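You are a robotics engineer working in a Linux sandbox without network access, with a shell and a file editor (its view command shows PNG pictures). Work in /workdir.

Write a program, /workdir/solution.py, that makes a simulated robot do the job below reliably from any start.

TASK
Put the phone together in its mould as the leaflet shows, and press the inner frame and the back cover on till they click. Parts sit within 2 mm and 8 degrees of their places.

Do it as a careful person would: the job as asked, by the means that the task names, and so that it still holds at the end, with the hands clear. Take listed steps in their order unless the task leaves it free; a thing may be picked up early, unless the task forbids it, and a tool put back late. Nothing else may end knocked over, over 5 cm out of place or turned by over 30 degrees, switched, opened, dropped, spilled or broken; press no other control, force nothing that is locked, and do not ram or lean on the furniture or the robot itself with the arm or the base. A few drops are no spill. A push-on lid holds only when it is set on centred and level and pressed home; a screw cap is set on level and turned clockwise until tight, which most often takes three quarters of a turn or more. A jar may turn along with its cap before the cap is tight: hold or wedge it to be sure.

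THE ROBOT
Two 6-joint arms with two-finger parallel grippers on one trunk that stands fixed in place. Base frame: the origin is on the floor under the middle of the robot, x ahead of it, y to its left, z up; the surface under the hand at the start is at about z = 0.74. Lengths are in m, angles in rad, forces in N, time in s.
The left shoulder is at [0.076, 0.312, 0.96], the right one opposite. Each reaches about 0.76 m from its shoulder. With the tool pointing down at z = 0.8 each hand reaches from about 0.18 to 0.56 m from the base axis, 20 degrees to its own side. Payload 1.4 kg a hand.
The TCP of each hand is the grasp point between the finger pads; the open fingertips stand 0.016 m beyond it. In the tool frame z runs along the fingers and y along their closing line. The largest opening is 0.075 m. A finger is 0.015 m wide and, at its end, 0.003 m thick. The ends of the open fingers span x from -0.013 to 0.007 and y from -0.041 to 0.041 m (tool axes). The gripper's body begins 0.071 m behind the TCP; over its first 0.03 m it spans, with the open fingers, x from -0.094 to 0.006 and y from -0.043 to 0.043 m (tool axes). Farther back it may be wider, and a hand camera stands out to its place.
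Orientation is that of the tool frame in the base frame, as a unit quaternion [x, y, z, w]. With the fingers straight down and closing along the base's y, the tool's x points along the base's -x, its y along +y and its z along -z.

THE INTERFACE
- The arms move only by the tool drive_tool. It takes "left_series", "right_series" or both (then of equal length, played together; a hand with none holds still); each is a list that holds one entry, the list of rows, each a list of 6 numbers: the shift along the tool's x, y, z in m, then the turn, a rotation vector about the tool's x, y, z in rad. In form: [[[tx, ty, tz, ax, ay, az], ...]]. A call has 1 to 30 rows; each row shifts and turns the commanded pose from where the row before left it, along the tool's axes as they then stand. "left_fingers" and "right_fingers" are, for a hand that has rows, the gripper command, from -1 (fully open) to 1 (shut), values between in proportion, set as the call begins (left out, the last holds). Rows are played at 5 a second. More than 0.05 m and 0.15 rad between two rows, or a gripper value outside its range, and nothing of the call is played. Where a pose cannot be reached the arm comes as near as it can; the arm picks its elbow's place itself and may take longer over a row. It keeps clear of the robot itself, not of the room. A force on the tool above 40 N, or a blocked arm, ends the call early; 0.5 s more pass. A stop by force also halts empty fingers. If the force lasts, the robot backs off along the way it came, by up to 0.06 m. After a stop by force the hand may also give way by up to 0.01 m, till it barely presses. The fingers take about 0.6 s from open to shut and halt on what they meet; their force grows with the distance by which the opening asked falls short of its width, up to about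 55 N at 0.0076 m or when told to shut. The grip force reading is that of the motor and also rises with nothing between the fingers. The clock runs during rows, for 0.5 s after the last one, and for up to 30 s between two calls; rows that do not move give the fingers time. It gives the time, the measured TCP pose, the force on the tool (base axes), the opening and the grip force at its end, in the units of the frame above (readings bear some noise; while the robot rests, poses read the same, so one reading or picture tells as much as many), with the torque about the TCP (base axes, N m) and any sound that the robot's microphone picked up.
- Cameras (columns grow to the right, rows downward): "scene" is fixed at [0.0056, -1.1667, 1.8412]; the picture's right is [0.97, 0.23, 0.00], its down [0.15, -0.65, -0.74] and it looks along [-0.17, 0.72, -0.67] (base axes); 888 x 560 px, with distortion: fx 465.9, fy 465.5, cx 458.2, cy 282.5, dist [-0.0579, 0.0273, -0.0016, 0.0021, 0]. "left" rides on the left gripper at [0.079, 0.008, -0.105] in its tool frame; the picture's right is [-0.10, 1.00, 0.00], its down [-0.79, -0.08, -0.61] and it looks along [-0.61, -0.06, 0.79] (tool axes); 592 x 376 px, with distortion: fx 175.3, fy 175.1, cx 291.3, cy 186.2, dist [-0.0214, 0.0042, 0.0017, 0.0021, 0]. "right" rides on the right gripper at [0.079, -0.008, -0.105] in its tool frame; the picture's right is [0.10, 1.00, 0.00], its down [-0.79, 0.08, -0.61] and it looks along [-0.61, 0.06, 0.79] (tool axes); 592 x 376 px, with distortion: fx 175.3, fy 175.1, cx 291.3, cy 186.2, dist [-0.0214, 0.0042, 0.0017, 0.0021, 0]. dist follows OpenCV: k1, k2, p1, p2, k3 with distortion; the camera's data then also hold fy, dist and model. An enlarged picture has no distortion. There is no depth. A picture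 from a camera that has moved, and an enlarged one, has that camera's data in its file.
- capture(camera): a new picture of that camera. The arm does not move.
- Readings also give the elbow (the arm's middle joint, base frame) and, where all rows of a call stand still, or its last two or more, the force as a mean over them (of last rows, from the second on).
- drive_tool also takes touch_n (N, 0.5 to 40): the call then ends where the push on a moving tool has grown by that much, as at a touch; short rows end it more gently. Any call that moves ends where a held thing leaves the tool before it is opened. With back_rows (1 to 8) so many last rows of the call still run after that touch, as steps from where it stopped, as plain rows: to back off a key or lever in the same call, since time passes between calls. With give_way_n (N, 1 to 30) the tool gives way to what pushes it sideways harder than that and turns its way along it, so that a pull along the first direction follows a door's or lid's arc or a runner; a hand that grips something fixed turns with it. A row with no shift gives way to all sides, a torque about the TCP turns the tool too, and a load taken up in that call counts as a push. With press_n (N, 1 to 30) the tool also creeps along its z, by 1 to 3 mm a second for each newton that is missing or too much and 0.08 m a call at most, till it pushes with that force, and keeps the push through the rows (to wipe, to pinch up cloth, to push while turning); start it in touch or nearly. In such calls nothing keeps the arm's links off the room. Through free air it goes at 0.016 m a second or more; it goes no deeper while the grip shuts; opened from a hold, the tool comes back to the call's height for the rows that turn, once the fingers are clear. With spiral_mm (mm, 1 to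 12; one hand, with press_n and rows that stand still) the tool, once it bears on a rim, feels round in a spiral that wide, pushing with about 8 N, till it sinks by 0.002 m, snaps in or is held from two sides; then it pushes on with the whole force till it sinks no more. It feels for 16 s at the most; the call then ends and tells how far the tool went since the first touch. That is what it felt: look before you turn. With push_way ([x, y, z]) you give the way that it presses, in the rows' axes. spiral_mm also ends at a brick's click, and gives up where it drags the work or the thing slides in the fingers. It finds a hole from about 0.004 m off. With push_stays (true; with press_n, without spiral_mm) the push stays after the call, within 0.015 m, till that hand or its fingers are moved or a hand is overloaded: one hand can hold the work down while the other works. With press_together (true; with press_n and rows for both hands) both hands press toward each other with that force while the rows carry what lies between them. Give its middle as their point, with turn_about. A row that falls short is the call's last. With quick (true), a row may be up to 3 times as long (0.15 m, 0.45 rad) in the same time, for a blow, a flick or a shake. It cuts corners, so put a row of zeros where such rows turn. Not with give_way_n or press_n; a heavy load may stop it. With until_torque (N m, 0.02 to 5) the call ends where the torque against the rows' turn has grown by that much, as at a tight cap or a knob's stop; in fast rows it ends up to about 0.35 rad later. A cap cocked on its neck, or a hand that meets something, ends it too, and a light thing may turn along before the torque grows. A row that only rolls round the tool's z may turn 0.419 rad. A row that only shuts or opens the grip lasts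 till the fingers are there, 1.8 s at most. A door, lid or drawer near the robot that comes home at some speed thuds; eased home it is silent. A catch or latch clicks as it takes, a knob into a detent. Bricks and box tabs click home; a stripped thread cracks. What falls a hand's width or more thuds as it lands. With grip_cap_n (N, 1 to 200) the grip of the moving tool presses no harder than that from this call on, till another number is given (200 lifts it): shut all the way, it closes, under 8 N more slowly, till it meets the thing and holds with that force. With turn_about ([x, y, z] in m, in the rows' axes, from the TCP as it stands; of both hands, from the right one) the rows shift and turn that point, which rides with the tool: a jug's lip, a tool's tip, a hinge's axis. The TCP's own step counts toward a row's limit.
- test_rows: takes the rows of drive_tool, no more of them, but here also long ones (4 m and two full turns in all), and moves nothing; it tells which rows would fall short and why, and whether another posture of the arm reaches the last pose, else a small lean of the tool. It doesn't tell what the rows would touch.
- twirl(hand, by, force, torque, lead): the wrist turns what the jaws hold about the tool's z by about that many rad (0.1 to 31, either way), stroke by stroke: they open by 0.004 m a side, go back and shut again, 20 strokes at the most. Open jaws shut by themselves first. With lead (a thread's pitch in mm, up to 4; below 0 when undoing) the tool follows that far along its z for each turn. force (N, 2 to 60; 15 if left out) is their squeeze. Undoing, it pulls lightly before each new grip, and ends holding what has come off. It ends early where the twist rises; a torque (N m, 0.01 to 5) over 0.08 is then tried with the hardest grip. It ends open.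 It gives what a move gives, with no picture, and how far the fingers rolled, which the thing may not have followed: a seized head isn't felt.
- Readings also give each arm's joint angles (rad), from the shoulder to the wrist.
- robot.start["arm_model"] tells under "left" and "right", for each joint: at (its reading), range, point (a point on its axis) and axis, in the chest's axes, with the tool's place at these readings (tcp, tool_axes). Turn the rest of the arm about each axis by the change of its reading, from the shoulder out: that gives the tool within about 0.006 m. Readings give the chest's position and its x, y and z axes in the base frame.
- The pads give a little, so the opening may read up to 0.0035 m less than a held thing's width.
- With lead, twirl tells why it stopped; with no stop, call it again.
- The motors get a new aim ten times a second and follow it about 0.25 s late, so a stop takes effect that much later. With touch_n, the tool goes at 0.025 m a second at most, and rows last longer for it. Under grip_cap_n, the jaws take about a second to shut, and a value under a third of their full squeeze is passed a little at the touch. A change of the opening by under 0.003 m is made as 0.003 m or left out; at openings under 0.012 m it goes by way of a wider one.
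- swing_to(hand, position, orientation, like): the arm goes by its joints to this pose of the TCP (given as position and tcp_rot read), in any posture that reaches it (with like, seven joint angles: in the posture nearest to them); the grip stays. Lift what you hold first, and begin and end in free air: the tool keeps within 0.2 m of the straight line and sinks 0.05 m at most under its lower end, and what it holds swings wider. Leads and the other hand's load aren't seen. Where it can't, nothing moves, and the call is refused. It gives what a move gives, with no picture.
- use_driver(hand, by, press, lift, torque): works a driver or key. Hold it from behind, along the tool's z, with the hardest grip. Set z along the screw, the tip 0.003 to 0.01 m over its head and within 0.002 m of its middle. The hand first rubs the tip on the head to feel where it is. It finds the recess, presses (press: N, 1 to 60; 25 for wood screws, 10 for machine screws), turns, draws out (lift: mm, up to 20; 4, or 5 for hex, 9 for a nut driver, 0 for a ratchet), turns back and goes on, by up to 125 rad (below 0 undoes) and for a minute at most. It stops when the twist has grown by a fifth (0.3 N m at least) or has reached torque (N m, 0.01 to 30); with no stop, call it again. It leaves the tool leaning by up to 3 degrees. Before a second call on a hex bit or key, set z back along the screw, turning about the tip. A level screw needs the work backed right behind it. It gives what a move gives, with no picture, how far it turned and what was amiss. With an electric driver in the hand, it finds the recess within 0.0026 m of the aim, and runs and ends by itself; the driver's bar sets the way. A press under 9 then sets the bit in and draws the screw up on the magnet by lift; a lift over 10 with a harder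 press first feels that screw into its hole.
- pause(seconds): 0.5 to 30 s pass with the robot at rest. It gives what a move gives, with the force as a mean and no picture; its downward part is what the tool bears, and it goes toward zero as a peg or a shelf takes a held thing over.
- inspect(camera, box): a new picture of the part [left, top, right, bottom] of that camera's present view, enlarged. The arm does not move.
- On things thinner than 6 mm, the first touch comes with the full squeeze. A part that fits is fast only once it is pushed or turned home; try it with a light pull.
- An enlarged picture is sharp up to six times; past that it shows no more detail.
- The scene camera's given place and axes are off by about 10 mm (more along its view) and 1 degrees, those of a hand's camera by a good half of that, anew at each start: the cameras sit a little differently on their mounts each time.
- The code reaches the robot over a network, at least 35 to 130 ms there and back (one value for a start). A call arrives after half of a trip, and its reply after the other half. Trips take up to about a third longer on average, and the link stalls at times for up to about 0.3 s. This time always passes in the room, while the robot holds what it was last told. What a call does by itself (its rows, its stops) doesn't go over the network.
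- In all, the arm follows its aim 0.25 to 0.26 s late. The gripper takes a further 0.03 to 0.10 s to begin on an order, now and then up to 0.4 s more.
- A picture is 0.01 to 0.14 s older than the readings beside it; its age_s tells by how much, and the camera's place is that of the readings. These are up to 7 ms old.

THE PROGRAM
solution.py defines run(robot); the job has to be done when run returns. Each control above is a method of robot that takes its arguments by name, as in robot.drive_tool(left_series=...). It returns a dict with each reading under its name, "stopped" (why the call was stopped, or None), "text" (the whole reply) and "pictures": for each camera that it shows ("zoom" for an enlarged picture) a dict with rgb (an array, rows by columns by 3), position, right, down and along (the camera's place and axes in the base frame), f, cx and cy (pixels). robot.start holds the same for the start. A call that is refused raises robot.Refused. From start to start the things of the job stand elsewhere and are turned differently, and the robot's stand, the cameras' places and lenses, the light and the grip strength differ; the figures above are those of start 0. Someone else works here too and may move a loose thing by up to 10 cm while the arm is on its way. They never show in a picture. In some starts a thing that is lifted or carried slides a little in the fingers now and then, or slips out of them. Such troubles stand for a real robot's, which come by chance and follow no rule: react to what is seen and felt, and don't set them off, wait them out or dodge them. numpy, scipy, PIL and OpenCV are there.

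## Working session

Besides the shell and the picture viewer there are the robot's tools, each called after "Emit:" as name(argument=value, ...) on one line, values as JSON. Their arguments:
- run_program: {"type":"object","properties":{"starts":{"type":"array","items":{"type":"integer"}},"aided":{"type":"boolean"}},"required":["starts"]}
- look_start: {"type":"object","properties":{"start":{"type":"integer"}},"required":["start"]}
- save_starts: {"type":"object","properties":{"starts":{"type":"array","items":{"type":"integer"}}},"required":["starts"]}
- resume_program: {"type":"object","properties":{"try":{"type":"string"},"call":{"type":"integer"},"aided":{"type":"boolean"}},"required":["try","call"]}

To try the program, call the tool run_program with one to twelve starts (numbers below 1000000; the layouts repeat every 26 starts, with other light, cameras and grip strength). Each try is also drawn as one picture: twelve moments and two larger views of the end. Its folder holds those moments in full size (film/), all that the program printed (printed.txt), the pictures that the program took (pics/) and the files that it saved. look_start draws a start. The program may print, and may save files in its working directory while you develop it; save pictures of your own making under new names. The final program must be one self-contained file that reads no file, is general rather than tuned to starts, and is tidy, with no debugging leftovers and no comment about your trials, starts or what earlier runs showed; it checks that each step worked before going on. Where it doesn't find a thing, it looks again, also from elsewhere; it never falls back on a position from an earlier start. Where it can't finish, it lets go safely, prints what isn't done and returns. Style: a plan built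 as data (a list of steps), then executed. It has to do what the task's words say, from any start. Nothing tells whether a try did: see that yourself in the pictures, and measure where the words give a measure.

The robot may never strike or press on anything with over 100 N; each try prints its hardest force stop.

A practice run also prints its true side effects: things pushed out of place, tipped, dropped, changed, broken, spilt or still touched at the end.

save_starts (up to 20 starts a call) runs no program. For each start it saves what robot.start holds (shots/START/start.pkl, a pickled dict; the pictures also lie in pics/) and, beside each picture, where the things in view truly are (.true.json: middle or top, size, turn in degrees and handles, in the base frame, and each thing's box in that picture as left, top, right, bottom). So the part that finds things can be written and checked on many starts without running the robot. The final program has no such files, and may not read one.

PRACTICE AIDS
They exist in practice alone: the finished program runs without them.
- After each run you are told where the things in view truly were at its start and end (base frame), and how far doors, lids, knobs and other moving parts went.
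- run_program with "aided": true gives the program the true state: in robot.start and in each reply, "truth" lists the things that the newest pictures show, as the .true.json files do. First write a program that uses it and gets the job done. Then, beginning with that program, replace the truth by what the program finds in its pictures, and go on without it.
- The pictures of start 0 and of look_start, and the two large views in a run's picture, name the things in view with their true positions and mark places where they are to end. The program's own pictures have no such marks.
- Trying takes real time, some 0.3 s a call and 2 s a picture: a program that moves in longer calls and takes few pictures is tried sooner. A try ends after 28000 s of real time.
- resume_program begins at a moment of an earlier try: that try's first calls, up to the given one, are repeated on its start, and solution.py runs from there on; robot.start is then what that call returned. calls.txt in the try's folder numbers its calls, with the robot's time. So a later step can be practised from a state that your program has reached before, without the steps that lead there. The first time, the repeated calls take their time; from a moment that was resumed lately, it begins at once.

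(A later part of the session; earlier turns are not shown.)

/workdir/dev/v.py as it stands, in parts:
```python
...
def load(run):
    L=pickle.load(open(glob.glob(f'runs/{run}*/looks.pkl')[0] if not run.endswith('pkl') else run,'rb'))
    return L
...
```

Emit:
run_program(starts=[279,267,270,271,273,281,282,285,265,261,262,278])

```text
start 279: the program ran to its end; ended at 1235 s after 808 calls; force stops 0; side effects: none; picture: runs/066_start279/film.png
truly, at the start (base frame, m): green logic board middle [0.438, -0.015, 0.752], turned -87.0 degrees; yellow charging board middle [0.438, 0.275, 0.752], turned -94.0 degrees; large rear camera middle [0.498, -0.005, 0.753], turned -84.0 degrees; small rear camera middle [0.498, -0.065, 0.753], turned -92.0 degrees; earpiece middle [0.413, -0.07, 0.752], turned -94.0 degrees; loudspeaker middle [0.438, 0.335, 0.752], turned -84.0 degrees; slim battery middle [0.601, 0.135, 0.752], turned -87.0 degrees; dark blue inner frame middle [0.598, 0.283, 0.752], turned -90.0 degrees; orange back cover middle [0.598, -0.013, 0.752], turned -90.0 degrees; stripped phone chassis middle [0.493, 0.135, 0.755], turned -90.0 degrees; aluminium phone mould middle [0.493, 0.135, 0.753], turned -90.0 degrees; blue parts mat middle [0.513, 0.135, 0.745], turned -90.0 degrees
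truly, at the end (base frame, m): green logic board middle [0.481, 0.09, 0.757], turned -90.0 degrees; yellow charging board middle [0.509, 0.194, 0.758], turned -91.0 degrees; large rear camera middle [0.513, 0.072, 0.758], turned -91.0 degrees; small rear camera middle [0.513, 0.09, 0.758], turned -91.0 degrees; earpiece middle [0.471, 0.068, 0.757], turned -91.0 degrees; loudspeaker middle [0.471, 0.194, 0.758], turned -91.0 degrees; slim battery middle [0.492, 0.143, 0.758], turned -91.0 degrees; dark blue inner frame middle [0.492, 0.135, 0.759], turned -90.0 degrees; orange back cover middle [0.492, 0.135, 0.763], turned -90.0 degrees; stripped phone chassis middle [0.492, 0.135, 0.755], turned -91.0 degrees
Trouble: the fingers have a poor hold on the logic board
Trouble: the small camera is not where it was
Trouble: the earpiece does not lie in its place
Trouble: there is no way to take the earpiece
The phone is put together.

start 267: the program ran to its end; ended at 997 s after 641 calls; force stops 0; side effects: none; picture: runs/066_start267/film.png
truly, at the start (base frame, m): green logic board middle [0.388, -0.015, 0.752], turned -87.0 degrees; yellow charging board middle [0.388, 0.275, 0.752], turned -94.0 degrees; large rear camera middle [0.448, -0.005, 0.753], turned -84.0 degrees; small rear camera middle [0.448, -0.065, 0.753], turned -92.0 degrees; earpiece middle [0.363, -0.07, 0.752], turned -94.0 degrees; loudspeaker middle [0.388, 0.335, 0.752], turned -84.0 degrees; slim battery middle [0.551, 0.135, 0.752], turned -87.0 degrees; dark blue inner frame middle [0.548, 0.283, 0.752], turned -90.0 degrees; orange back cover middle [0.548, -0.013, 0.752], turned -90.0 degrees; stripped phone chassis middle [0.443, 0.135, 0.755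], turned -90.0 degrees; aluminium phone mould middle [0.443, 0.135, 0.753], turned -90.0 degrees; blue parts mat middle [0.463, 0.135, 0.745], turned -90.0 degrees
truly, at the end (base frame, m): green logic board middle [0.431, 0.09, 0.757], turned -90.0 degrees; yellow charging board middle [0.459, 0.194, 0.758], turned -90.0 degrees; large rear camera middle [0.463, 0.071, 0.758], turned -90.0 degrees; small rear camera middle [0.464, 0.09, 0.758], turned -90.0 degrees; earpiece middle [0.421, 0.068, 0.757], turned -90.0 degrees; loudspeaker middle [0.421, 0.194, 0.758], turned -90.0 degrees; slim battery middle [0.443, 0.143, 0.758], turned -90.0 degrees; dark blue inner frame middle [0.443, 0.135, 0.759], turned -90.0 degrees; orange back cover middle [0.443, 0.135, 0.763], turned -90.0 degrees; stripped phone chassis middle [0.443, 0.135, 0.755], turned -90.0 degrees; aluminium phone mould middle [0.443, 0.135, 0.753], turned -90.0 degrees; blue parts mat middle [0.463, 0.135, 0.745], turned -90.0 degrees; red phone middle [0.651, -0.51, 0.807], turned -90.0 degrees
The phone is put together.

start 270: the program ran to its end; ended at 981 s after 626 calls; force stops 0; side effects: none; picture: runs/066_start270/film.png
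truly, at the start (base frame, m): green logic board middle [0.388, -0.115, 0.752], turned -87.0 degrees; yellow charging board middle [0.388, 0.175, 0.752], turned -94.0 degrees; large rear camera middle [0.448, -0.105, 0.753], turned -84.0 degrees; small rear camera middle [0.448, -0.165, 0.753], turned -92.0 degrees; earpiece middle [0.363, -0.17, 0.752], turned -94.0 degrees; loudspeaker middle [0.388, 0.235, 0.752], turned -84.0 degrees; slim battery middle [0.551, 0.035, 0.752], turned -87.0 degrees; dark blue inner frame middle [0.548, 0.183, 0.752], turned -90.0 degrees; orange back cover middle [0.548, -0.113, 0.752], turned -90.0 degrees; stripped phone chassis middle [0.443, 0.035, 0.755], turned -90.0 degrees; aluminium phone mould middle [0.443, 0.035, 0.753], turned -90.0 degrees; blue parts mat middle [0.463, 0.035, 0.745], turned -90.0 degrees; phone leaflet middle [0.733, -0.017, 0.873], turned -91.0 degrees
truly, at the end (base frame, m): green logic board middle [0.431, -0.009, 0.757], turned -90.0 degrees; yellow charging board middle [0.459, 0.094, 0.758], turned -90.0 degrees; large rear camera middle [0.463, -0.028, 0.758], turned -90.0 degrees; small rear camera middle [0.463, -0.01, 0.758], turned -90.0 degrees; earpiece middle [0.421, -0.032, 0.757], turned -90.0 degrees; loudspeaker middle [0.421, 0.094, 0.758], turned -91.0 degrees; slim battery middle [0.443, 0.043, 0.758], turned -90.0 degrees; dark blue inner frame middle [0.442, 0.035, 0.759], turned -90.0 degrees; orange back cover middle [0.442, 0.035, 0.763], turned -90.0 degrees
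The phone is put together.

start 271: the program ran to its end; ended at 954 s after 623 calls; force stops 0; side effects: none; picture: runs/066_start271/film.png
truly, at the start (base frame, m): green logic board middle [0.388, -0.115, 0.752], turned -87.0 degrees; yellow charging board middle [0.388, 0.175, 0.752], turned -94.0 degrees; large rear camera middle [0.448, -0.105, 0.753], turned -84.0 degrees; small rear camera middle [0.448, -0.165, 0.753], turned -92.0 degrees; tiny selfie camera middle [0.403, -0.17, 0.752], turned -87.0 degrees; earpiece middle [0.363, -0.17, 0.752], turned -94.0 degrees; loudspeaker middle [0.388, 0.235, 0.752], turned -84.0 degrees; slim battery middle [0.551, 0.035, 0.752], turned -87.0 degrees; dark blue inner frame middle [0.548, 0.183, 0.752], turned -90.0 degrees; orange back cover middle [0.548, -0.113, 0.752], turned -90.0 degrees; stripped phone chassis middle [0.443, 0.035, 0.755], turned -90.0 degrees; aluminium phone mould middle [0.443, 0.035, 0.753], turned -90.0 degrees; blue parts mat middle [0.463, 0.035, 0.745], turned -90.0 degrees
truly, at the end (base frame, m): green logic board middle [0.431, -0.011, 0.757], turned -90.0 degrees; yellow charging board middle [0.459, 0.093, 0.758], turned -91.0 degrees; large rear camera middle [0.463, -0.03, 0.758], turned -90.0 degrees; small rear camera middle [0.463, -0.011, 0.758], turned -90.0 degrees; tiny selfie camera middle [0.439, -0.034, 0.758], turned -91.0 degrees; earpiece middle [0.421, -0.033, 0.757], turned -90.0 degrees; loudspeaker middle [0.421, 0.093, 0.758], turned -90.0 degrees; slim battery middle [0.442, 0.042, 0.758], turned -90.0 degrees; dark blue inner frame middle [0.442, 0.034, 0.759], turned -90.0 degrees; orange back cover middle [0.442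, 0.034, 0.763], turned -90.0 degrees
The phone is put together.

start 273: the program ran to its end; ended at 1028 s after 663 calls; force stops 0; side effects: none; picture: runs/066_start273/film.png
truly, at the start (base frame, m): green logic board middle [0.388, -0.115, 0.752], turned -87.0 degrees; yellow charging board middle [0.388, 0.175, 0.752], turned -94.0 degrees; large rear camera middle [0.448, -0.105, 0.753], turned -84.0 degrees; small rear camera middle [0.448, -0.165, 0.753], turned -92.0 degrees; earpiece middle [0.363, -0.17, 0.752], turned -94.0 degrees; loudspeaker middle [0.388, 0.235, 0.752], turned -84.0 degrees; slim battery middle [0.551, 0.035, 0.752], turned -87.0 degrees; dark blue inner frame middle [0.548, 0.183, 0.752], turned -90.0 degrees; orange back cover middle [0.548, -0.113, 0.752], turned -90.0 degrees; stripped phone chassis middle [0.443, 0.035, 0.755], turned -90.0 degrees; aluminium phone mould middle [0.443, 0.035, 0.753], turned -90.0 degrees; blue parts mat middle [0.463, 0.035, 0.745], turned -90.0 degrees
truly, at the end (base frame, m): green logic board middle [0.432, -0.01, 0.757], turned -90.0 degrees; yellow charging board middle [0.459, 0.094, 0.758], turned -90.0 degrees; large rear camera middle [0.464, -0.029, 0.758], turned -91.0 degrees; small rear camera middle [0.464, -0.01, 0.758], turned -90.0 degrees; earpiece middle [0.422, -0.033, 0.757], turned -90.0 degrees; loudspeaker middle [0.421, 0.094, 0.758], turned -90.0 degrees; slim battery middle [0.443, 0.043, 0.758], turned -90.0 degrees; dark blue inner frame middle [0.443, 0.035, 0.759], turned -90.0 degrees; orange back cover middle [0.443, 0.035, 0.763], turned -90.0 degrees
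The phone is put together.

start 281: the program ran to its end; ended at 1149 s after 771 calls; force stops 0; side effects: none; picture: runs/066_start281/film.png
truly, at the start (base frame, m): green logic board middle [0.388, -0.065, 0.752], turned -87.0 degrees; yellow charging board middle [0.388, 0.225, 0.752], turned -94.0 degrees; large rear camera middle [0.448, -0.055, 0.753], turned -84.0 degrees; small rear camera middle [0.448, -0.115, 0.753], turned -92.0 degrees; earpiece middle [0.363, -0.12, 0.752], turned -94.0 degrees; loudspeaker middle [0.388, 0.285, 0.752], turned -84.0 degrees; slim battery middle [0.551, 0.085, 0.752], turned -87.0 degrees; dark blue inner frame middle [0.548, 0.233, 0.752], turned -90.0 degrees; orange back cover middle [0.548, -0.063, 0.752], turned -90.0 degrees; stripped phone chassis middle [0.443, 0.085, 0.755], turned -90.0 degrees; aluminium phone mould middle [0.443, 0.085, 0.753], turned -90.0 degrees; blue parts mat middle [0.463, 0.085, 0.745], turned -90.0 degrees; red phone middle [0.651, -0.56, 0.807], turned -90.0 degrees
truly, at the end (base frame, m): green logic board middle [0.432, 0.041, 0.757], turned -90.0 degrees; yellow charging board middle [0.46, 0.145, 0.758], turned -90.0 degrees; large rear camera middle [0.464, 0.022, 0.758], turned -90.0 degrees; small rear camera middle [0.464, 0.041, 0.758], turned -90.0 degrees; earpiece middle [0.422, 0.018, 0.757], turned -90.0 degrees; loudspeaker middle [0.422, 0.144, 0.758], turned -90.0 degrees; slim battery middle [0.443, 0.094, 0.758], turned -90.0 degrees; dark blue inner frame middle [0.443, 0.085, 0.759], turned -90.0 degrees; orange back cover middle [0.443, 0.085, 0.763], turned -90.0 degrees
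Trouble: the inner frame does not lie in its place
The phone is put together.

start 282: the program ran to its end; ended at 1019 s after 655 calls; force stops 0; side effects: none; picture: runs/066_start282/film.png
truly, at the start (base frame, m): green logic board middle [0.388, -0.165, 0.752], turned -87.0 degrees; yellow charging board middle [0.388, 0.125, 0.752], turned -94.0 degrees; large rear camera middle [0.448, -0.155, 0.753], turned -84.0 degrees; small rear camera middle [0.448, -0.215, 0.753], turned -92.0 degrees; earpiece middle [0.363, -0.22, 0.752], turned -94.0 degrees; loudspeaker middle [0.388, 0.185, 0.752], turned -84.0 degrees; slim battery middle [0.551, -0.015, 0.752], turned -87.0 degrees; dark blue inner frame middle [0.548, 0.133, 0.752], turned -90.0 degrees; orange back cover middle [0.548, -0.163, 0.752], turned -90.0 degrees; stripped phone chassis middle [0.443, -0.015, 0.755], turned -90.0 degrees; aluminium phone mould middle [0.443, -0.015, 0.753], turned -90.0 degrees; blue parts mat middle [0.463, -0.015, 0.745], turned -90.0 degrees
truly, at the end (base frame, m): green logic board middle [0.431, -0.06, 0.757], turned -90.0 degrees; yellow charging board middle [0.459, 0.043, 0.758], turned -90.0 degrees; large rear camera middle [0.463, -0.079, 0.758], turned -90.0 degrees; small rear camera middle [0.463, -0.06, 0.758], turned -90.0 degrees; earpiece middle [0.421, -0.083, 0.757], turned -90.0 degrees; loudspeaker middle [0.421, 0.044, 0.758], turned -90.0 degrees; slim battery middle [0.442, -0.007, 0.758], turned -90.0 degrees; dark blue inner frame middle [0.442, -0.015, 0.759], turned -90.0 degrees; orange back cover middle [0.442, -0.015, 0.763], turned -90.0 degrees
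Trouble: the things on the mat are not where they were
The phone is put together.

start 285: the program ran to its end; ended at 1257 s after 772 calls; force stops 0; side effects: none; picture: runs/066_start285/film.png
truly, at the start (base frame, m): green logic board middle [0.388, -0.215, 0.752], turned -87.0 degrees; yellow charging board middle [0.388, 0.075, 0.752], turned -94.0 degrees; large rear camera middle [0.448, -0.205, 0.753], turned -84.0 degrees; small rear camera middle [0.448, -0.265, 0.753], turned -92.0 degrees; earpiece middle [0.363, -0.27, 0.752], turned -94.0 degrees; loudspeaker middle [0.388, 0.135, 0.752], turned -84.0 degrees; slim battery middle [0.551, -0.065, 0.752], turned -87.0 degrees; dark blue inner frame middle [0.548, 0.083, 0.752], turned -90.0 degrees; orange back cover middle [0.548, -0.213, 0.752], turned -90.0 degrees; stripped phone chassis middle [0.443, -0.065, 0.755], turned -90.0 degrees; aluminium phone mould middle [0.443, -0.065, 0.753], turned -90.0 degrees; blue parts mat middle [0.463, -0.065, 0.745], turned -90.0 degrees
truly, at the end (base frame, m): green logic board middle [0.432, -0.11, 0.757], turned -90.0 degrees; yellow charging board middle [0.459, -0.006, 0.758], turned -90.0 degrees; large rear camera middle [0.464, -0.129, 0.758], turned -90.0 degrees; small rear camera middle [0.464, -0.11, 0.758], turned -89.0 degrees; earpiece middle [0.422, -0.132, 0.757], turned -90.0 degrees; loudspeaker middle [0.421, -0.006, 0.758], turned -90.0 degrees; slim battery middle [0.443, -0.057, 0.758], turned -90.0 degrees; dark blue inner frame middle [0.443, -0.065, 0.759], turned -90.0 degrees; orange back cover middle [0.443, -0.065, 0.763], turned -90.0 degrees
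Trouble: the inner frame is not where it was
The phone is put together.

start 265: the program ran to its end; ended at 1189 s after 722 calls; force stops 0; side effects: none; picture: runs/066_start265/film.png
truly, at the start (base frame, m): green logic board middle [0.338, -0.165, 0.752], turned -87.0 degrees; yellow charging board middle [0.338, 0.125, 0.752], turned -94.0 degrees; large rear camera middle [0.398, -0.155, 0.753], turned -84.0 degrees; small rear camera middle [0.398, -0.215, 0.753], turned -92.0 degrees; tiny selfie camera middle [0.353, -0.22, 0.752], turned -87.0 degrees; earpiece middle [0.313, -0.22, 0.752], turned -94.0 degrees; loudspeaker middle [0.338, 0.185, 0.752], turned -84.0 degrees; vibration motor middle [0.398, 0.125, 0.752], turned -92.0 degrees; slim battery middle [0.501, -0.015, 0.752], turned -87.0 degrees; dark blue inner frame middle [0.498, 0.133, 0.752], turned -90.0 degrees; orange back cover middle [0.498, -0.163, 0.752], turned -90.0 degrees; stripped phone chassis middle [0.393, -0.015, 0.755], turned -90.0 degrees; aluminium phone mould middle [0.393, -0.015, 0.753], turned -90.0 degrees; blue parts mat middle [0.413, -0.015, 0.745], turned -90.0 degrees
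truly, at the end (base frame, m): green logic board middle [0.382, -0.06, 0.757], turned -90.0 degrees; yellow charging board middle [0.41, 0.044, 0.758], turned -90.0 degrees; large rear camera middle [0.414, -0.079, 0.758], turned -90.0 degrees; small rear camera middle [0.414, -0.06, 0.758], turned -90.0 degrees; tiny selfie camera middle [0.39, -0.083, 0.758], turned -90.0 degrees; loudspeaker middle [0.372, 0.044, 0.758], turned -91.0 degrees; slim battery middle [0.393, -0.007, 0.758], turned -90.0 degrees; dark blue inner frame middle [0.393, -0.015, 0.759], turned -90.0 degrees; orange back cover middle [0.393, -0.015, 0.763], turned -90.0 degrees; red phone middle [0.601, -0.66, 0.807], turned -90.0 degrees
Trouble: the fingers have a poor hold on the battery
Trouble: the fingers have a poor hold on the battery
The phone is put together.

start 261: the program ran to its end; ended at 906 s after 616 calls; force stops 0; side effects: none; picture: runs/066_start261/film.png
truly, at the start (base frame, m): green logic board middle [0.388, -0.115, 0.752], turned -87.0 degrees; yellow charging board middle [0.388, 0.175, 0.752], turned -94.0 degrees; large rear camera middle [0.448, -0.105, 0.753], turned -84.0 degrees; small rear camera middle [0.448, -0.165, 0.753], turned -92.0 degrees; tiny selfie camera middle [0.403, -0.17, 0.752], turned -87.0 degrees; earpiece middle [0.363, -0.17, 0.752], turned -94.0 degrees; loudspeaker middle [0.388, 0.235, 0.752], turned -84.0 degrees; slim battery middle [0.551, 0.035, 0.752], turned -87.0 degrees; dark blue inner frame middle [0.548, 0.183, 0.752], turned -90.0 degrees; orange back cover middle [0.548, -0.113, 0.752], turned -90.0 degrees; stripped phone chassis middle [0.443, 0.035, 0.755], turned -90.0 degrees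; aluminium phone mould middle [0.443, 0.035, 0.753], turned -90.0 degrees; blue parts mat middle [0.463, 0.035, 0.745], turned -90.0 degrees
truly, at the end (base frame, m): green logic board middle [0.432, -0.01, 0.757], turned -90.0 degrees; yellow charging board middle [0.46, 0.093, 0.758], turned -90.0 degrees; large rear camera middle [0.464, -0.029, 0.758], turned -90.0 degrees; small rear camera middle [0.465, -0.011, 0.758], turned -90.0 degrees; tiny selfie camera middle [0.44, -0.033, 0.758], turned -91.0 degrees; loudspeaker middle [0.422, 0.093, 0.758], turned -90.0 degrees; slim battery middle [0.444, 0.042, 0.758], turned -90.0 degrees; dark blue inner frame middle [0.443, 0.034, 0.759], turned -90.0 degrees; orange back cover middle [0.443, 0.034, 0.763], turned -90.0 degrees
Trouble: the mould is not where it was
Trouble: the things on the mat are not where they were
The phone is put together.

start 262: the program ran to its end; ended at 893 s after 601 calls; force stops 0; side effects: none; picture: runs/066_start262/film.png
truly, at the start (base frame, m): green logic board middle [0.388, -0.015, 0.752], turned -87.0 degrees; yellow charging board middle [0.388, 0.275, 0.752], turned -94.0 degrees; large rear camera middle [0.448, -0.005, 0.753], turned -84.0 degrees; small rear camera middle [0.448, -0.065, 0.753], turned -92.0 degrees; earpiece middle [0.363, -0.07, 0.752], turned -94.0 degrees; loudspeaker middle [0.388, 0.335, 0.752], turned -84.0 degrees; slim battery middle [0.551, 0.135, 0.752], turned -87.0 degrees; dark blue inner frame middle [0.548, 0.283, 0.752], turned -90.0 degrees; orange back cover middle [0.548, -0.013, 0.752], turned -90.0 degrees; stripped phone chassis middle [0.443, 0.135, 0.755], turned -90.0 degrees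; aluminium phone mould middle [0.443, 0.135, 0.753], turned -90.0 degrees; blue parts mat middle [0.463, 0.135, 0.745], turned -90.0 degrees; phone leaflet middle [0.732, 0.202, 0.873], turned -87.0 degrees
truly, at the end (base frame, m): green logic board middle [0.433, 0.09, 0.757], turned -90.0 degrees; yellow charging board middle [0.46, 0.195, 0.758], turned -90.0 degrees; large rear camera middle [0.465, 0.072, 0.758], turned -90.0 degrees; small rear camera middle [0.465, 0.09, 0.758], turned -90.0 degrees; earpiece middle [0.423, 0.068, 0.757], turned -90.0 degrees; loudspeaker middle [0.422, 0.194, 0.758], turned -90.0 degrees; slim battery middle [0.444, 0.143, 0.758], turned -90.0 degrees; dark blue inner frame middle [0.444, 0.135, 0.759], turned -90.0 degrees; orange back cover middle [0.444, 0.135, 0.763], turned -90.0 degrees; stripped phone chassis middle [0.444, 0.135, 0.755], turned -90.0 degrees; aluminium phone mould middle [0.443, 0.135, 0.753], turned -90.0 degrees; blue parts mat middle [0.463, 0.135, 0.745], turned -90.0 degrees; red phone middle [0.651, -0.51, 0.807], turned -90.0 degrees
Trouble: the back cover is not where it was
The phone is put together.

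start 278: the program ran to its end; ended at 1184 s after 721 calls; force stops 0; side effects: none; picture: runs/066_start278/film.png
truly, at the start (base frame, m): green logic board middle [0.438, -0.015, 0.752], turned -87.0 degrees; yellow charging board middle [0.438, 0.275, 0.752], turned -94.0 degrees; large rear camera middle [0.498, -0.005, 0.753], turned -84.0 degrees; small rear camera middle [0.498, -0.065, 0.753], turned -92.0 degrees; earpiece middle [0.413, -0.07, 0.752], turned -94.0 degrees; loudspeaker middle [0.438, 0.335, 0.752], turned -84.0 degrees; slim battery middle [0.601, 0.135, 0.752], turned -87.0 degrees; dark blue inner frame middle [0.598, 0.283, 0.752], turned -90.0 degrees; orange back cover middle [0.598, -0.013, 0.752], turned -90.0 degrees; stripped phone chassis middle [0.493, 0.135, 0.755], turned -90.0 degrees; aluminium phone mould middle [0.493, 0.135, 0.753], turned -90.0 degrees; blue parts mat middle [0.513, 0.135, 0.745], turned -90.0 degrees; phone leaflet middle [0.795, 0.13, 0.873], turned -89.0 degrees
truly, at the end (base frame, m): green logic board middle [0.479, 0.091, 0.757], turned -91.0 degrees; yellow charging board middle [0.508, 0.194, 0.758], turned -91.0 degrees; large rear camera middle [0.511, 0.072, 0.758], turned -91.0 degrees; small rear camera middle [0.511, 0.09, 0.758], turned -91.0 degrees; earpiece middle [0.469, 0.069, 0.757], turned -91.0 degrees; loudspeaker middle [0.47, 0.195, 0.758], turned -91.0 degrees; slim battery middle [0.491, 0.144, 0.758], turned -91.0 degrees; dark blue inner frame middle [0.491, 0.136, 0.759], turned -91.0 degrees; orange back cover middle [0.491, 0.136, 0.763], turned -91.0 degrees; stripped phone chassis middle [0.491, 0.136, 0.755], turned -91.0 degrees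; aluminium phone mould middle [0.491, 0.136, 0.753], turned -91.0 degrees
Trouble: the things on the mat are not where they were
The phone is put together.
```

```bash
cd /workdir; for s in 282 261 278; do echo "== $s"; grep -B4 -A3 "TROUBLE the things\|TROUBLE the mould" runs/066_start$s/log.txt | cut -c1-240; done; for s in 285 262; do echo "== $s"; grep -B7 -A6 "TROUBLE the" runs/066_start$s/log.txt | cut -c1-260; done
```

```text
== 282
STATE loudspeaker 398
PICK loudspeaker left spot [12.00 0.00 0.45 0.00 0.00 0.00] roll/pitch [ 0. -6.] elbows (1.88 1.26) cost 9.79 cpu 0.49 c 398
  L80l t620 c402 tip [-185.4  -72.6   21. ] d [ 1.   0.8 -0.3] !all 0.46/226 !all 0.42/202 !all 0.46/227 !all 0.43/203 all 0.48/230 !mat 0.49/100 !mat 0.55/106 !mou 0.38/107 !mou 0.78/123 !rul 0.09/3 !lou 0.54/65 [-200.02 -74.89 -3.24 -0.01
  AIM left c 403
TROUBLE the things on the mat are not where they were c 407
  L81l t628 c407 tip [-186.9  -72.7    1.1] d [0. 0. 0.] !all 0.41/172 !all 0.33/141 !all 0.41/171 !all 0.32/140 !all 0.42/173 !all 0.37/144 
  HOPS 1 first [ 0.4  0.4 -0.9] rms  bias [-0.1 -0.2  0.2 -0.1 -0.1 -0. ]
  L82l t637 c416 tip [-38.3 -52.  149.7] d [ 0.8 -2.2  0.2] mat 1.00/350 mat 1.00/353 rul 1.00/65 
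== 261
  HOPS 2 first [ 0.7 -1.8 -1.3] rms [0.4 0.1 0.2] bias [-0.1 -0.2  0.  -0.1  0.   0.1]
  RELEASE charging board [0.40 -0.08 5.77 0.11 -0.04 -0.13] spare 8 c 119
     kick [-0.7  0.5 -0.2]
  L21l t191 c124 tip [-58.4 -14.9  19. ] d [ 1.2 -0.4 -0.1] mou 0.80/734 cha 0.94/51 [-59.25 -3.52 2.04 1.83 2.13 1.40] 
TROUBLE the mould is not where it was c 127
  L22l t195 c127 tip [ 0.1 18.3 21.9] d [0. 0. 0.] !mou 0.05/82 !mou 0.06/82 !mou 0.06/101 
  AIM left c 128
TROUBLE the things on the mat are not where they were c 134
  L23l t200 c134 tip [-35.3 -53.5 141.3] d [0. 0. 0.] !all 0.05/40 !mat 0.11/38 !all 0.07/57 !mat 0.11/37 !all 0.12/106 !mat 0.09/29 
  L24l t204 c140 tip [-31.6 -49.5 147.3] d [-0.1 -0.2 -1.6] mat 1.00/345 mat 1.00/346 rul 1.00/64 
MOULD True [-0.02 -19.82 0.00 0.00 0.00 -0.01]
== 278
  L83l t664 c417 tip [ 1.1 11.2 23.6] d [-1.5  0.9  0.3] mou 0.88/700 mot 0.92/59 [-58.87 -24.64 1.71 0.28 0.01 -0.54] 
  OFFSET motor [0.19 -0.11 -0.29 0.28 0.02 0.01] sd z 0.19 c 417
STATE loudspeaker 417
PICK loudspeaker left spot [12.00 0.00 0.45 0.00 0.00 0.00] roll/pitch [ 0. -6.] elbows (1.86 1.56) cost 9.18 cpu 0.49 c 417
TROUBLE the things on the mat are not where they were c 421
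  L84l t671 c421 tip [-187.1  -71.8   20.7] d [0. 0. 0.] !all 0.39/216 !all 0.43/196 !all 0.38/217 !all 0.42/195 !all 0.38/213 !all 0.43/198 
  L85l t678 c428 tip [-13.9 -44.6 146.2] d [ 1.2 -2.  -0.5] mat 1.00/358 mat 1.00/361 rul 1.00/65 
MOULD True [-0.20 -21.71 0.00 0.00 0.00 -0.92]
== 285
  L109r t919 c574 tip [-89.6 -87.7  21.1] d [ 1.2  0.7 -0.7] mou 0.89/203 lou 1.00/60 [-58.88 -41.16 1.65 -0.13 -0.14 -0.16] 
  OFFSET loudspeaker [0.32 0.51 -0.35 -0.13 -0.14 -0.11] sd z 0.23 c 574
STATE inner frame 574
PICK inner frame left spot [-45.00 0.00 0.80 0.00 0.00 0.00] roll/pitch [  0. -15.] elbows (0.87 1.09) cost 14.25 cpu 7.18 c 574
  L110l t939 c579 tip [-194.3   84.1   20.5] d [-0.3  0.2  2.7] all 0.73/380 mat 0.72/325 mou 0.84/123 rul 0.81/42 inn 0.85/252 [-149.20 84.97 -3.20 0.00 0.00 0.10] 
  AIM left c 580
  L111l t945 c584 tip [-191.4   84.5    2.7] d [ 1.5 -0.5  0.3] all 0.84/425 mat 0.77/314 mou 0.93/121 rul 0.80/39 inn 0.83/247 [-149.19 84.89 -3.20 0.00 0.00 0.11] 
TROUBLE the inner frame is not where it was c 596
  L112l t974 c596 tip [-192.    86.     0.4] d [-0.7  1.   0.9] all 0.79/388 mat 0.76/280 mou 0.84/109 rul 0.76/37 !inn 0.05/16 [-149.22 84.95 -3.16 0.01 0.00 0.10] !inn 0.22/107 [-146.07 85.51 -3.12 0.01 0.01 0.20] 
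  HOPS 11 first [-0.7  0.1 -0.9] rms [0.7 1.  1.5] bias [ 0.  -0.3  0.1 -0.1 -0.1 -0.2]
STATE inner frame 597
  L113l t982 c604 tip [-171.6   29.5  149.5] d [ 0.8 -1.9 -1.2] all 0.84/580 mat 0.95/379 mou 0.90/263 rul 0.98/62 
cand inner frame ((0.79 -148.26 84.21 -3.16 0.26) (0.36 -52.75 64.76 -6.75 -177.73) (0.34 -100.24 108.22 15.76 -89.94))
  L114l t982 c606 tip [-171.5   29.3  149.5] d [ 0.1 -0.2  0. ] all 0.93/644 mat 0.95/377 mou 0.91/267 rul 0.97/61 inn 0.81/239 [-148.25 84.21 -3.04 -0.00 -0.05 0.23] 
== 262
  L112l t752 c520 tip [ -7.2 -19.6  10.6] d [-0.   0.1  0.1] mou 0.96/218 
  HOPS 2 first [ 0.4 -2.3 -1.6] rms [0.1 0.3 0.3] bias [-0.1 -0.2  0.1 -0.2 -0.1  0. ]
  HEARD snap c 523
  PUSH clicks 1 calls 3 tip [ -7.  -19.5   8.4]
STATE back cover 525
PICK back cover right spot [45.00 -0.00 -1.50 0.00 0.00 180.00] roll/pitch [  0. -27.] elbows (0.90 1.05) cost 15.17 cpu 6.97 c 525
acquire right [-1.49 -0.13 -1.69 0.62 0.33 0.04] [453.35 141.46 751.62 -0.00 -0.00 -90.19] c 533
TROUBLE the back cover is not where it was c 536
  L113r t789 c536 tip [190.9  84.7  19.8] d [-1.3 -0.9  1.5] all 0.72/387 mat 0.77/301 !mou 0.63/99 !mou 0.66/108 rul 0.84/42 !bac 0.30/109 [148.04 83.89 -3.55 -0.01 0.05 -0.47] !bac 0.40/120 [148.84 83.83 -3.50 -0.05 0.03 -0.43] 
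STATE back cover 536
  L114r t794 c542 tip [185.   23.8 149.6] d [ 0.1 -0.2  0.5] all 0.76/505 mat 1.00/373 mou 0.92/267 rul 0.99/70 MOULD MOVED 0.5
cand back cover ((0.90 147.72 85.58 -4.31 0.09) (0.47 20.95 -2.19 -3.66 -179.84) (0.26 122.66 54.18 4.85 -150.33))
  L115r t794 c544 tip [184.7  23.7 149.7] d [-0.2 -0.1  0.1] all 0.98/650 mat 1.00/373 mou 0.95/277 rul 0.99/70 bac 1.00/256 [147.65 85.51 -4.18 -0.48 0.14 0.06] 
  L116r t801 c547 tip [124.7 -12.5 154.5] d [ 1.  -0.3 -1. ] all 0.98/637 mat 1.00/361 mou 0.94/274 rul 1.00/68 bac 1.00/256 [147.77 85.35 -3.81 -0.68 -0.00 -0.04] 
```

```bash
cd /workdir; sed -n '/STATE earpiece/,/STATE selfie/p' runs/066_start279/log.txt | cut -c1-230; echo; grep -B8 -A1 "TROUBLE the fingers" runs/066_start265/log.txt | cut -c1-240
```

```text
STATE earpiece 344
PICK earpiece left spot [0.00 0.00 0.45 0.00 0.00 0.00] roll/pitch [  0. -24.] elbows (1.21 1.40) cost 10.41 cpu 0.89 c 344
  L65l t553 c348 tip [205.8 -96.5  19.5] d [-3.3  2.2 -1.3] all 0.71/128 mat 0.83/99 +rul 0.76/16 ear 1.00/100 [205.10 -99.93 -3.20 0.00 0.00 -3.78] 
  AIM left c 349
  L66l t558 c353 tip [ 208.7 -100.7    3.6] d [-0.3 -0.  -0.1] all 0.97/175 mat 1.00/118 +rul 1.00/20 ear 1.00/100 [205.01 -99.91 -3.20 0.00 0.00 -3.79] 
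  L67l t570 c359 tip [ 208.2 -100.3   -0.1] d [ 0.3 -0.4 -0.2] mat 0.88/103 mat 0.90/105 rul 0.95/19 ear 1.00/100 [205.03 -99.89 -3.20 0.00 0.00 -3.80] 
  HOPS 5 first [ 0.7 -0.5 -0.4] rms [0.6 1.  1.6] bias [-0.  -0.1  0.1  0.  -0.   0. ]
  CLOSED at [0.09 -0.50 -0.45 0.04 -0.05 0.07] opening 14.40 of 15 kick [ 0.1 -0.1 -0.1]
  L68l t573 c363 tip [ 208.4 -100.4   -0.2] d [-0.1  0.3  0.2] mat 0.97/111 mat 0.97/111 rul 1.00/21 ear 1.00/84 [205.04 -100.13 -3.11 -0.49 0.65 -3.71] 
     held 1.00/50 14.40 [-0.07 -0.00 0.02 0.00 -0.86 -0.00] to seat [137.63 -59.02 -5.11 -0.49 0.65 -3.66]
  IN HAND [0.07 -0.04 -0.41 0.60 -0.68 0.01]
  L69l t579 c367 tip [ 71.  -43.6  24.3] d [ 2.  -0.1  0.8] mou 0.85/383 
     held 1.00/50 14.40 [0.04 -0.02 -0.17 -0.00 -0.74 -0.01] to seat [0.33 -2.51 19.38 -0.90 0.59 0.19]
  AIM left c 368
  L70l t585 c372 tip [ 69.8 -41.5  11.8] d [-1.   0.4  0.1] mou 0.91/392 
     held 1.00/50 14.40 [0.05 -0.02 -0.17 -0.00 -0.73 -0.01] to seat [-0.93 -0.37 6.90 -0.82 0.86 0.01]
  L71l t605 c381 tip [ 70.7 -41.    7.8] d [ 0.  -0.   0.4] mou 0.93/396 
     held 1.00/50 14.40 [0.03 -0.01 -0.15 -0.00 -0.73 -0.01] to seat [0.04 0.20 2.95 -0.56 0.48 -0.21]
  HOPS 8 first [ 0.1 -0.7 -0.3] rms [0.5 1.2 0.9] bias [-0.  -0.1 -0.  -0.   0.   0.1]
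  RELEASE earpiece [0.07 0.22 2.95 0.04 -0.20 -0.21] spare 2 c 381
  FINGERS 17 got 18.60 c 382
     kick [-0.7  1.3  0.1]
  L72l t610 c386 tip [ 69.6 -40.7  18.3] d [0.5 0.2 0. ] mou 0.93/393 ear 1.00/50 [68.04 -41.08 2.51 0.50 -8.15 0.14] 
  L73l t613 c389 tip [128.3  -4.5  21.2] d [-1.3  1.3 -1. ] mou 0.84/202 !ear 0.52/26 [67.80 -41.08 2.64 0.25 -8.30 -0.13] ear 0.64/32 [67.84 -40.92 2.47 0.78 -8.07 0.10] 
  OFFSET earpiece [0.54 0.29 0.47 0.79 -8.07 0.25] sd z 0.65 c 389
  COAX earpiece
  L74l t619 c392 tip [ 69.8 -34.6  18.4] d [ 1.7 -1.1 -0.5] mou 0.75/557 
  AIM left c 393
  L75l t624 c396 tip [ 67.4 -34.8  12.5] d [-0.7  0.7  0.1] mou 0.75/537 
  L76l t630 c399 tip [ 68.3 -33.8   8.2] d [ 0.3 -0.3 -0.3] mou 0.76/541 
  HOPS 3 first [ 0.8 -1.6 -0.7] rms [1.2 0.3 1.1] bias [-0.  -0.  -0.2  0.1  0.   0. ]
  PUSH clicks 0 calls 4 tip [ 60.5 -38.3   6. ]
  L77l t643 c408 tip [ 59.4 -38.8  18.9] d [ 0.8 -0.2  0.5] mou 0.73/547 ear 0.90/45 [66.95 -41.29 2.07 16.08 -1.02 0.80] 
  L78l t646 c411 tip [ 0.6 -3.5 24.4] d [ 1.  -0.6  0.8] mou 0.85/704 !ear 0.50/25 [66.93 -41.77 2.54 15.61 -1.42 0.74] ear 0.79/42 [66.72 -40.29 2.32 13.69 1.02 6.38] 
  OFFSET earpiece [-0.64 0.86 0.32 13.69 1.04 6.53] sd z 0.84 c 411
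  COAX earpiece
  L79l t650 c414 tip [ 65.1 -35.1  12.4] d [-1.4  0.8 -1.2] mou 0.76/531 
  AIM left c 415
  L80l t655 c418 tip [ 67.1 -36.   11.9] d [ 0.2 -0.1  0.3] mou 0.76/534 
  L81l t661 c421 tip [ 67.1 -34.2   9. ] d [-0.  -0.4  0.1] mou 0.77/539 
  HOPS 3 first [ 0.1 -1.7 -1.2] rms [0.4 1.  0.9] bias [-0.  -0.1  0.1 -0.2 -0.   0. ]
  PUSH clicks 0 calls 4 tip [ 70.7 -44.    5.9]
  L82l t674 c430 tip [ 71.9 -46.8  17.9] d [ 1.2 -0.8 -0.3] mou 0.78/555 ear 0.92/46 [67.08 -40.99 2.23 15.45 -1.73 -0.52] 
  L83l t680 c435 tip [36.1 15.7 19. ] d [-1.1  0.7  0.7] mou 0.90/741 !ear 0.33/25 [67.04 -41.00 2.23 14.69 -0.94 0.02] ear 0.86/44 [66.83 -39.97 2.29 14.54 2.19 4.06] 
  OFFSET earpiece [-0.60 1.10 0.29 14.54 2.21 4.22] sd z 0.81 c 435
TROUBLE the earpiece does not lie in its place c 435
STATE earpiece 435
TROUBLE there is no way to take the earpiece c 435
STATE earpiece 435
  L84l t684 c441 tip [ 45.9 -77.7 148.9] d [ 0.7 -0.6 -0.2] all 0.89/899 mat 1.00/342 mou 0.96/302 +++++rul 1.00/60 
cand earpiece ((0.73 66.04 -42.57 5.45 -0.82) (0.53 66.27 -25.76 3.87 -91.08) (0.43 66.40 -54.34 -8.07 -90.02))
  L85l t689 c444 tip [ 70.6 -34.7  33.5] d [-0.3 -0.2 -0.3] mou 0.86/710 ear 1.00/50 [66.64 -41.80 3.28 -0.82 2.02 -0.77] 
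  L86l t692 c447 tip [ 9.   0.2 36.4] d [0.  0.1 0.5] mou 0.89/734 ear 1.00/50 [67.18 -41.06 1.74 -0.01 0.75 -0.58] 
  L87l t695 c450 tip [ 69.2 -35.1  29.1] d [-0.6  0.4 -0.3] mou 0.86/681 ear 1.00/50 [67.15 -41.12 1.93 0.16 1.18 -0.51] 
  L88l t697 c453 tip [ 9.2 -0.8 31.1] d [ 0.8 -0.4  0.2] mou 0.91/715 ear 1.00/50 [67.30 -40.96 1.57 0.19 0.58 -0.47] 
  OFFSET earpiece [-0.15 0.36 -0.43 0.18 0.58 -0.25] sd z 0.22 c 453
STATE selfie camera 453

PICK battery right spot [0.00 0.00 0.45 0.00 0.00 180.00] roll/pitch [  0. -21.] elbows (0.93 1.62) cost 10.32 cpu 4.29 c 444
  L86r t741 c449 tip [-5.6 86.4 21.9] d [-1.6  1.2  4. ] all 0.71/365 mat 0.88/179 mou 0.81/177 -rul 0.90/43 bat 0.94/203 [-0.03 87.91 -3.20 0.00 0.00 3.04] 
  AIM right c 450
  L87r t748 c454 tip [-3.6 86.1  1.3] d [ 0.1 -0.  -0.3] all 0.85/402 mat 0.99/182 mou 0.74/142 -rul 0.84/36 bat 0.90/195 [-0.08 87.82 -3.20 0.00 0.00 3.07] 
  L88r t778 c466 tip [-3.8 88.  -0.2] d [-1.  -0.9 -0.5] all 0.84/392 mat 1.00/185 mou 0.75/133 -rul 0.93/39 bat 0.89/193 [-0.10 87.79 -3.20 0.00 0.00 3.09] 
  HOPS 11 first [-0.8 -1.6 -2.2] rms [1.1 1.4 2.4] bias [-0.  -0.2 -0.1 -0.1  0.1  0.1]
  CLOSED at [0.80 -0.39 0.04 0.08 -0.03 0.20] opening 55.00 of 56 kick [ 0.9 -1.3 -2.6]
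  L89r t782 c470 tip [-2.7 86.8 -2.7] d [0.2 0.2 0.1] all 0.75/282 mat 1.00/146 mou 0.72/133 -rul 0.83/40 bat 0.87/173 [-0.03 86.91 -3.38 -0.03 -0.05 3.10] 
TROUBLE the fingers have a poor hold on the battery c 470
STATE battery 472
--
  L93r t809 c488 tip [-5.  89.7 24.6] d [-1.1  0.4  2.1] all 0.70/399 mat 1.00/211 mou 0.82/178 -rul 0.94/44 bat 0.94/202 [-0.10 86.89 -3.20 0.00 0.00 3.20] 
  AIM right c 489
  L94r t816 c493 tip [-1.1 84.3 -0.5] d [-0.2  0.8  0.4] all 0.88/414 mat 1.00/179 mou 0.72/150 -rul 0.93/38 bat 0.91/196 [-0.16 86.84 -3.20 0.00 0.00 3.23] 
  L95r t846 c505 tip [-0.8 85.6 -3.4] d [ 0.8 -0.4 -0.7] all 0.71/380 mat 1.00/178 mou 0.77/145 +rul 0.88/35 bat 0.89/192 [-0.27 86.85 -3.20 0.00 0.00 3.26] 
  L96r t858 c511 tip [-2.8 87.  -0.7] d [ 0.4  0.2 -0.1] all 0.89/417 mat 1.00/181 mou 0.74/144 +rul 0.93/37 bat 0.88/191 [-0.28 86.85 -3.20 0.00 0.00 3.27] 
  HOPS 15 first [ 1.6 -3.3 -4.3] rms [1.1 1.4 1.9] bias [ 0.   0.1 -0.6  0.3 -0.1 -0. ]
  CLOSED at [0.02 -0.27 -0.14 -0.02 0.02 -0.17] opening 55.20 of 56 kick [ 1.4 -1.5 -4. ]
  L97r t862 c515 tip [-1.5 85.3 -4.8] d [-0.1 -0.2 -0.1] all 0.85/292 mat 0.96/134 mou 0.72/137 +rul 0.89/41 bat 0.87/170 [-0.40 85.31 -2.61 0.19 -0.04 3.38] 
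TROUBLE the fingers have a poor hold on the battery c 515
STATE battery 517
```

```bash
cd /workdir; ls runs/066_start285 | head; ls runs/066_start285/pics | wc -l; ls runs/066_start285/pics | head -5; sed -n 590,600p runs/066_start285/calls.txt | cut -c1-200; echo; sed -n 120,134p runs/066_start261/calls.txt | cut -c1-220; sed -n 135,152p src/10_edges.py
```

```text
calls.txt
film
film.png
hops.pkl
log.txt
looks.pkl
pics
printed.txt
solution.py
state_158.pkl
626
000_left.json
000_left.png
000_right.json
000_right.png
000_scene.json
590 962.3 s drive_tool
591 965.2 s drive_tool
592 967.9 s drive_tool
593 970.7 s drive_tool
594 973.5 s drive_tool
595 973.6 s inspect
596 973.6 s inspect
597 976.8 s drive_tool
598 978.6 s drive_tool
599 982.4 s drive_tool
600 982.4 s inspect

120 187.4 s drive_tool
121 189.8 s drive_tool
122 191.3 s drive_tool
123 191.3 s inspect
124 191.4 s inspect
125 194.8 s drive_tool
126 194.9 s inspect
127 195.0 s inspect
128 198.7 s drive_tool
129 199.5 s swing_to
130 199.6 s inspect
131 199.6 s inspect
132 199.7 s inspect
133 199.7 s inspect
134 199.8 s inspect

def likeness(rgb, colour):
    """From 0 to 1, how well pixels go with a colour, allowing for shade and colour cast."""
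    total, due = rgb.sum(-1) + 40, sum(colour) + 40
    tint = ((rgb + 13) / total[..., None] - (np.array(colour) + 13) / due) / 0.13
    return np.exp(-0.5 * ((tint ** 2).sum(-1) + (np.log(total / due) / 0.7) ** 2)).astype(np.float32)


class Picture:
    """A picture without distortion; points are given in the camera's frame."""

    def __init__(self, data):
        self.f, self.centre = data["f"], np.array([data["cx"], data["cy"]])
        self.rgb = np.asarray(data["rgb"], np.float32)
        self.size = np.array(self.rgb.shape[1::-1])

    def project(self, points):
        return self.centre + self.f * points[..., :2] / np.maximum(points[..., 2:], 1e-3)
```

```bash
cd /workdir; ls runs/066_start285/pics | tail -3; cat runs/066_start285/pics/$(ls runs/066_start285/pics | grep zoom.json | tail -1); cat > /tmp/t.py <<'EOF'
import json,glob,sys,numpy as np
np.set_printoptions(precision=2,suppress=True,linewidth=200)
for run in sorted(glob.glob('/workdir/runs/06[56]*')):
    fs=sorted(glob.glob(run+'/pics/*zoom*.json'))
    D=[json.load(open(f)) for f in fs]
    out=[]
    for a,b,f in zip(D,D[1:],fs[1:]):
        d=1000*(np.array(b['position'])-a['position'])
        n=np.linalg.norm(d)
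        if 0.35<n: out.append((f.split('/')[-1][:3],n))
    print(run[-8:],len(fs),len(out))
EOF
python3 /tmp/t.py | head -3; cat dev/v.py
```

```text
815_zoom.png
821_zoom.json
821_zoom.png
{"position": [0.4417, -0.1435, 0.8825], "right": [-0.9992, -0.0088, 0.0369], "down": [0.0171, 0.7641, 0.6448], "along": [-0.0339, 0.645, -0.7634], "f": 274.1, "cx": 288.7, "cy": 304.1, "age_s": 0.12}start216 262 139
start220 297 165
start222 252 126
"""v.py run k1 k2 ... : close-ups of looks (k = last picture, k.i picture i)"""
from common import *
PARTS={p.name:p for p in INNER_PARTS+[FRAME,COVER]}
def load(run):
    L=pickle.load(open(glob.glob(f'runs/{run}*/looks.pkl')[0] if not run.endswith('pkl') else run,'rb'))
    return L
def pics(l): return [Picture(dict(p,rgb=cv2.imdecode(p['png'],1))) for p in l['pictures']]
if __name__=='__main__':
    ims=[];plain='-p' in sys.argv;K=2 if '-2' in sys.argv else 1
    for a in [a for a in sys.argv[1:] if a[0]!='-']:
        if '_' in a: L=load(a);continue
        k,_,i=a.partition('.');l=L[int(k)];p=pics(l)[int(i or -1)]
        im=cv2.resize(p.rgb.astype(np.uint8),None,fx=K,fy=K,interpolation=cv2.INTER_CUBIC)
        if not plain:
            for q in l['fits']:
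                if q['model']: draw(p,Edges(**q['model']),q['eye']@q['found']['T'],(),(255,0,0),im,K)
                elif i=='0': draw(p,MAT_EDGE if q['name']=='mat' else MOULD,q['eye']@q['found']['T'],l['solids'],(0,255,0),im,K)
        cv2.putText(im,a,(3,16),0,.6,(255,255,0),2);ims.append(im)
    sheet(ims,'pics/a.png',3 if K==1 else 2)
```

```bash
cd /workdir; cat > /tmp/t.py <<'EOF'
import json,glob,sys,numpy as np
np.set_printoptions(precision=2,suppress=True,linewidth=200)
for run in sorted(glob.glob('/workdir/runs/06[56]*')):
    calls=[l.split() for l in open(run+'/calls.txt')]
    ins=[int(c[0]) for c in calls if c[-1]=='inspect']
    fs=sorted(glob.glob(run+'/pics/*zoom*.json'))
    D=[json.load(open(f)) for f in fs]
    assert len(ins)==len(D),(len(ins),len(D))
    out=[]
    for k in range(1,len(D)):
        if ins[k]==ins[k-1]+1:
            d=1000*(np.array(D[k]['position'])-D[k-1]['position'])
            if np.linalg.norm(d)>0.45: out.append((ins[k],d.round(1).tolist()))
    print(run[-8:],len(fs),out[:6],len(out))
EOF
python3 /tmp/t.py; python3 dev/v.py 066_start285 111.0 112.0 112.1 066_start261 22.0 22.1 23.0
```

```text
start216 262 [(26, [-0.2, -1.0, 0.0]), (99, [0.6, -0.2, -0.6]), (172, [0.3, -0.5, -0.1]), (259, [0.4, -0.5, 0.2]), (293, [-0.5, 0.3, 0.5]), (333, [-0.4, -0.2, 0.4])] 9
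start220 297 [(27, [0.0, 0.5, 0.1]), (53, [0.1, 0.6, 0.2]), (106, [-0.1, 0.5, 0.0]), (167, [-0.1, -1.4, -0.2]), (213, [0.0, -0.5, 0.1]), (254, [0.0, 0.5, 0.1])] 11
start222 252 [(86, [0.5, -0.9, 0.2]), (211, [-0.2, 0.6, 0.0]), (354, [-0.4, -0.6, -0.4]), (443, [-0.4, 0.5, -0.2])] 4
start224 341 [(26, [0.2, 0.5, 0.1]), (136, [0.2, 0.4, -0.2]), (185, [-0.3, 0.5, 0.1]), (283, [-0.5, 0.5, -0.3]), (336, [-0.4, 0.4, -0.2]), (360, [0.3, 0.4, 0.1])] 12
start225 279 [(96, [0.2, 0.4, 0.1]), (187, [-0.7, 0.6, 0.0]), (310, [0.3, -0.4, 0.0]), (504, [-0.1, -1.5, -0.2]), (619, [-0.4, 0.5, 0.0])] 5
start226 323 [(48, [0.4, 0.5, -0.1]), (220, [0.4, 0.7, 0.1]), (254, [-0.4, -0.5, -0.2]), (438, [-0.1, 0.5, -0.3]), (461, [-0.1, 1.1, -0.3]), (490, [0.2, 0.5, 0.1])] 8
start227 315 [(181, [-1.1, -0.8, -0.3]), (269, [-0.5, -1.3, -0.3]), (306, [0.0, 0.5, 0.0]), (591, [-0.3, -0.3, -0.2])] 4
start228 306 [(33, [-0.2, 0.5, -0.1]), (375, [-0.3, -0.5, -0.1]), (468, [0.3, 0.3, 0.2]), (549, [0.5, 0.8, 0.0]), (642, [0.4, 0.8, 0.2])] 5
start231 249 [(15, [0.1, -0.4, 0.3]), (140, [-0.1, 0.5, 0.0]), (490, [0.1, -1.0, 0.0]), (518, [0.5, -0.1, 0.4])] 4
start232 274 [(13, [-0.7, 0.9, -0.2]), (14, [0.4, -0.4, 0.0]), (15, [0.1, -0.5, 0.4]), (229, [0.4, -0.4, 0.0]), (409, [-0.2, -0.7, 0.1]), (450, [0.3, -0.5, -0.2])] 7
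start261 281 [(132, [0.2, -0.2, 0.5]), (160, [-0.4, -0.5, 0.1]), (178, [0.4, 0.3, -0.1]), (220, [0.0, 0.8, 0.3]), (261, [0.2, -0.5, -0.1]), (290, [0.2, -0.5, 0.2])] 11
start262 266 [(37, [0.5, 0.4, 0.1]), (88, [-0.2, -0.4, -0.1]), (128, [-0.4, -0.1, -0.2]), (150, [-0.2, -0.4, 0.1]), (212, [-0.3, -0.6, -0.1]), (286, [0.2, 0.5, -0.1])] 6
start265 300 [(113, [0.4, -0.4, 0.0]), (185, [0.8, -0.7, -0.3]), (304, [-0.2, 0.5, 0.0]), (374, [-0.5, -0.9, -0.1]), (387, [-0.3, -0.4, -0.2]), (527, [0.3, -1.0, -0.2])] 12
start267 263 [(14, [0.3, 0.5, 0.0]), (182, [0.4, 0.7, -0.1]), (450, [-0.5, -1.2, 0.4]), (520, [0.3, 0.6, 0.0])] 4
start270 263 [(92, [-0.2, -0.5, 0.0]), (136, [0.4, -0.7, -0.1]), (197, [0.4, -0.3, -0.1]), (301, [-0.2, 0.4, -0.1]), (572, [0.1, -1.0, -0.6])] 5
start271 268 [(375, [-0.2, -0.4, 0.1]), (596, [-0.3, 0.7, -0.3])] 2
start273 277 [(19, [0.1, 0.5, 0.1]), (32, [-0.3, 0.7, 0.2]), (33, [0.2, -0.5, -0.1]), (60, [0.3, -0.8, -0.3]), (187, [0.3, -1.2, 0.0]), (207, [-0.3, 0.7, -0.1])] 12
start278 296 [(54, [-0.3, -0.5, -0.2]), (111, [0.2, -1.0, 0.3]), (153, [-0.6, -1.0, -0.4]), (263, [0.2, 0.5, 0.0]), (300, [0.3, 0.5, -0.1]), (360, [-0.4, -0.6, -0.2])] 10
start279 339 [(125, [-0.2, -0.7, -0.2]), (231, [0.2, 0.6, -0.1]), (279, [0.2, 0.3, -0.3]), (722, [0.2, 0.5, 0.0])] 4
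start281 324 [(32, [0.2, -0.5, 0.0]), (114, [0.7, -0.1, 1.0]), (157, [-0.3, 0.5, 0.1]), (257, [0.1, -0.5, 0.0]), (486, [0.1, 0.5, 0.0]), (690, [-0.4, -0.6, -0.1])] 6
start282 286 [(92, [0.2, -0.4, -0.2]), (153, [0.3, -0.4, -0.1]), (222, [-0.3, 0.8, 0.2]), (277, [0.2, -0.2, -0.4]), (310, [0.2, -0.5, 0.1]), (359, [-0.2, -0.4, -0.1])] 13
start285 310 [(98, [0.3, 0.4, -0.1]), (101, [0.3, 0.7, -0.1]), (702, [0.2, -1.0, -0.2])] 3
```

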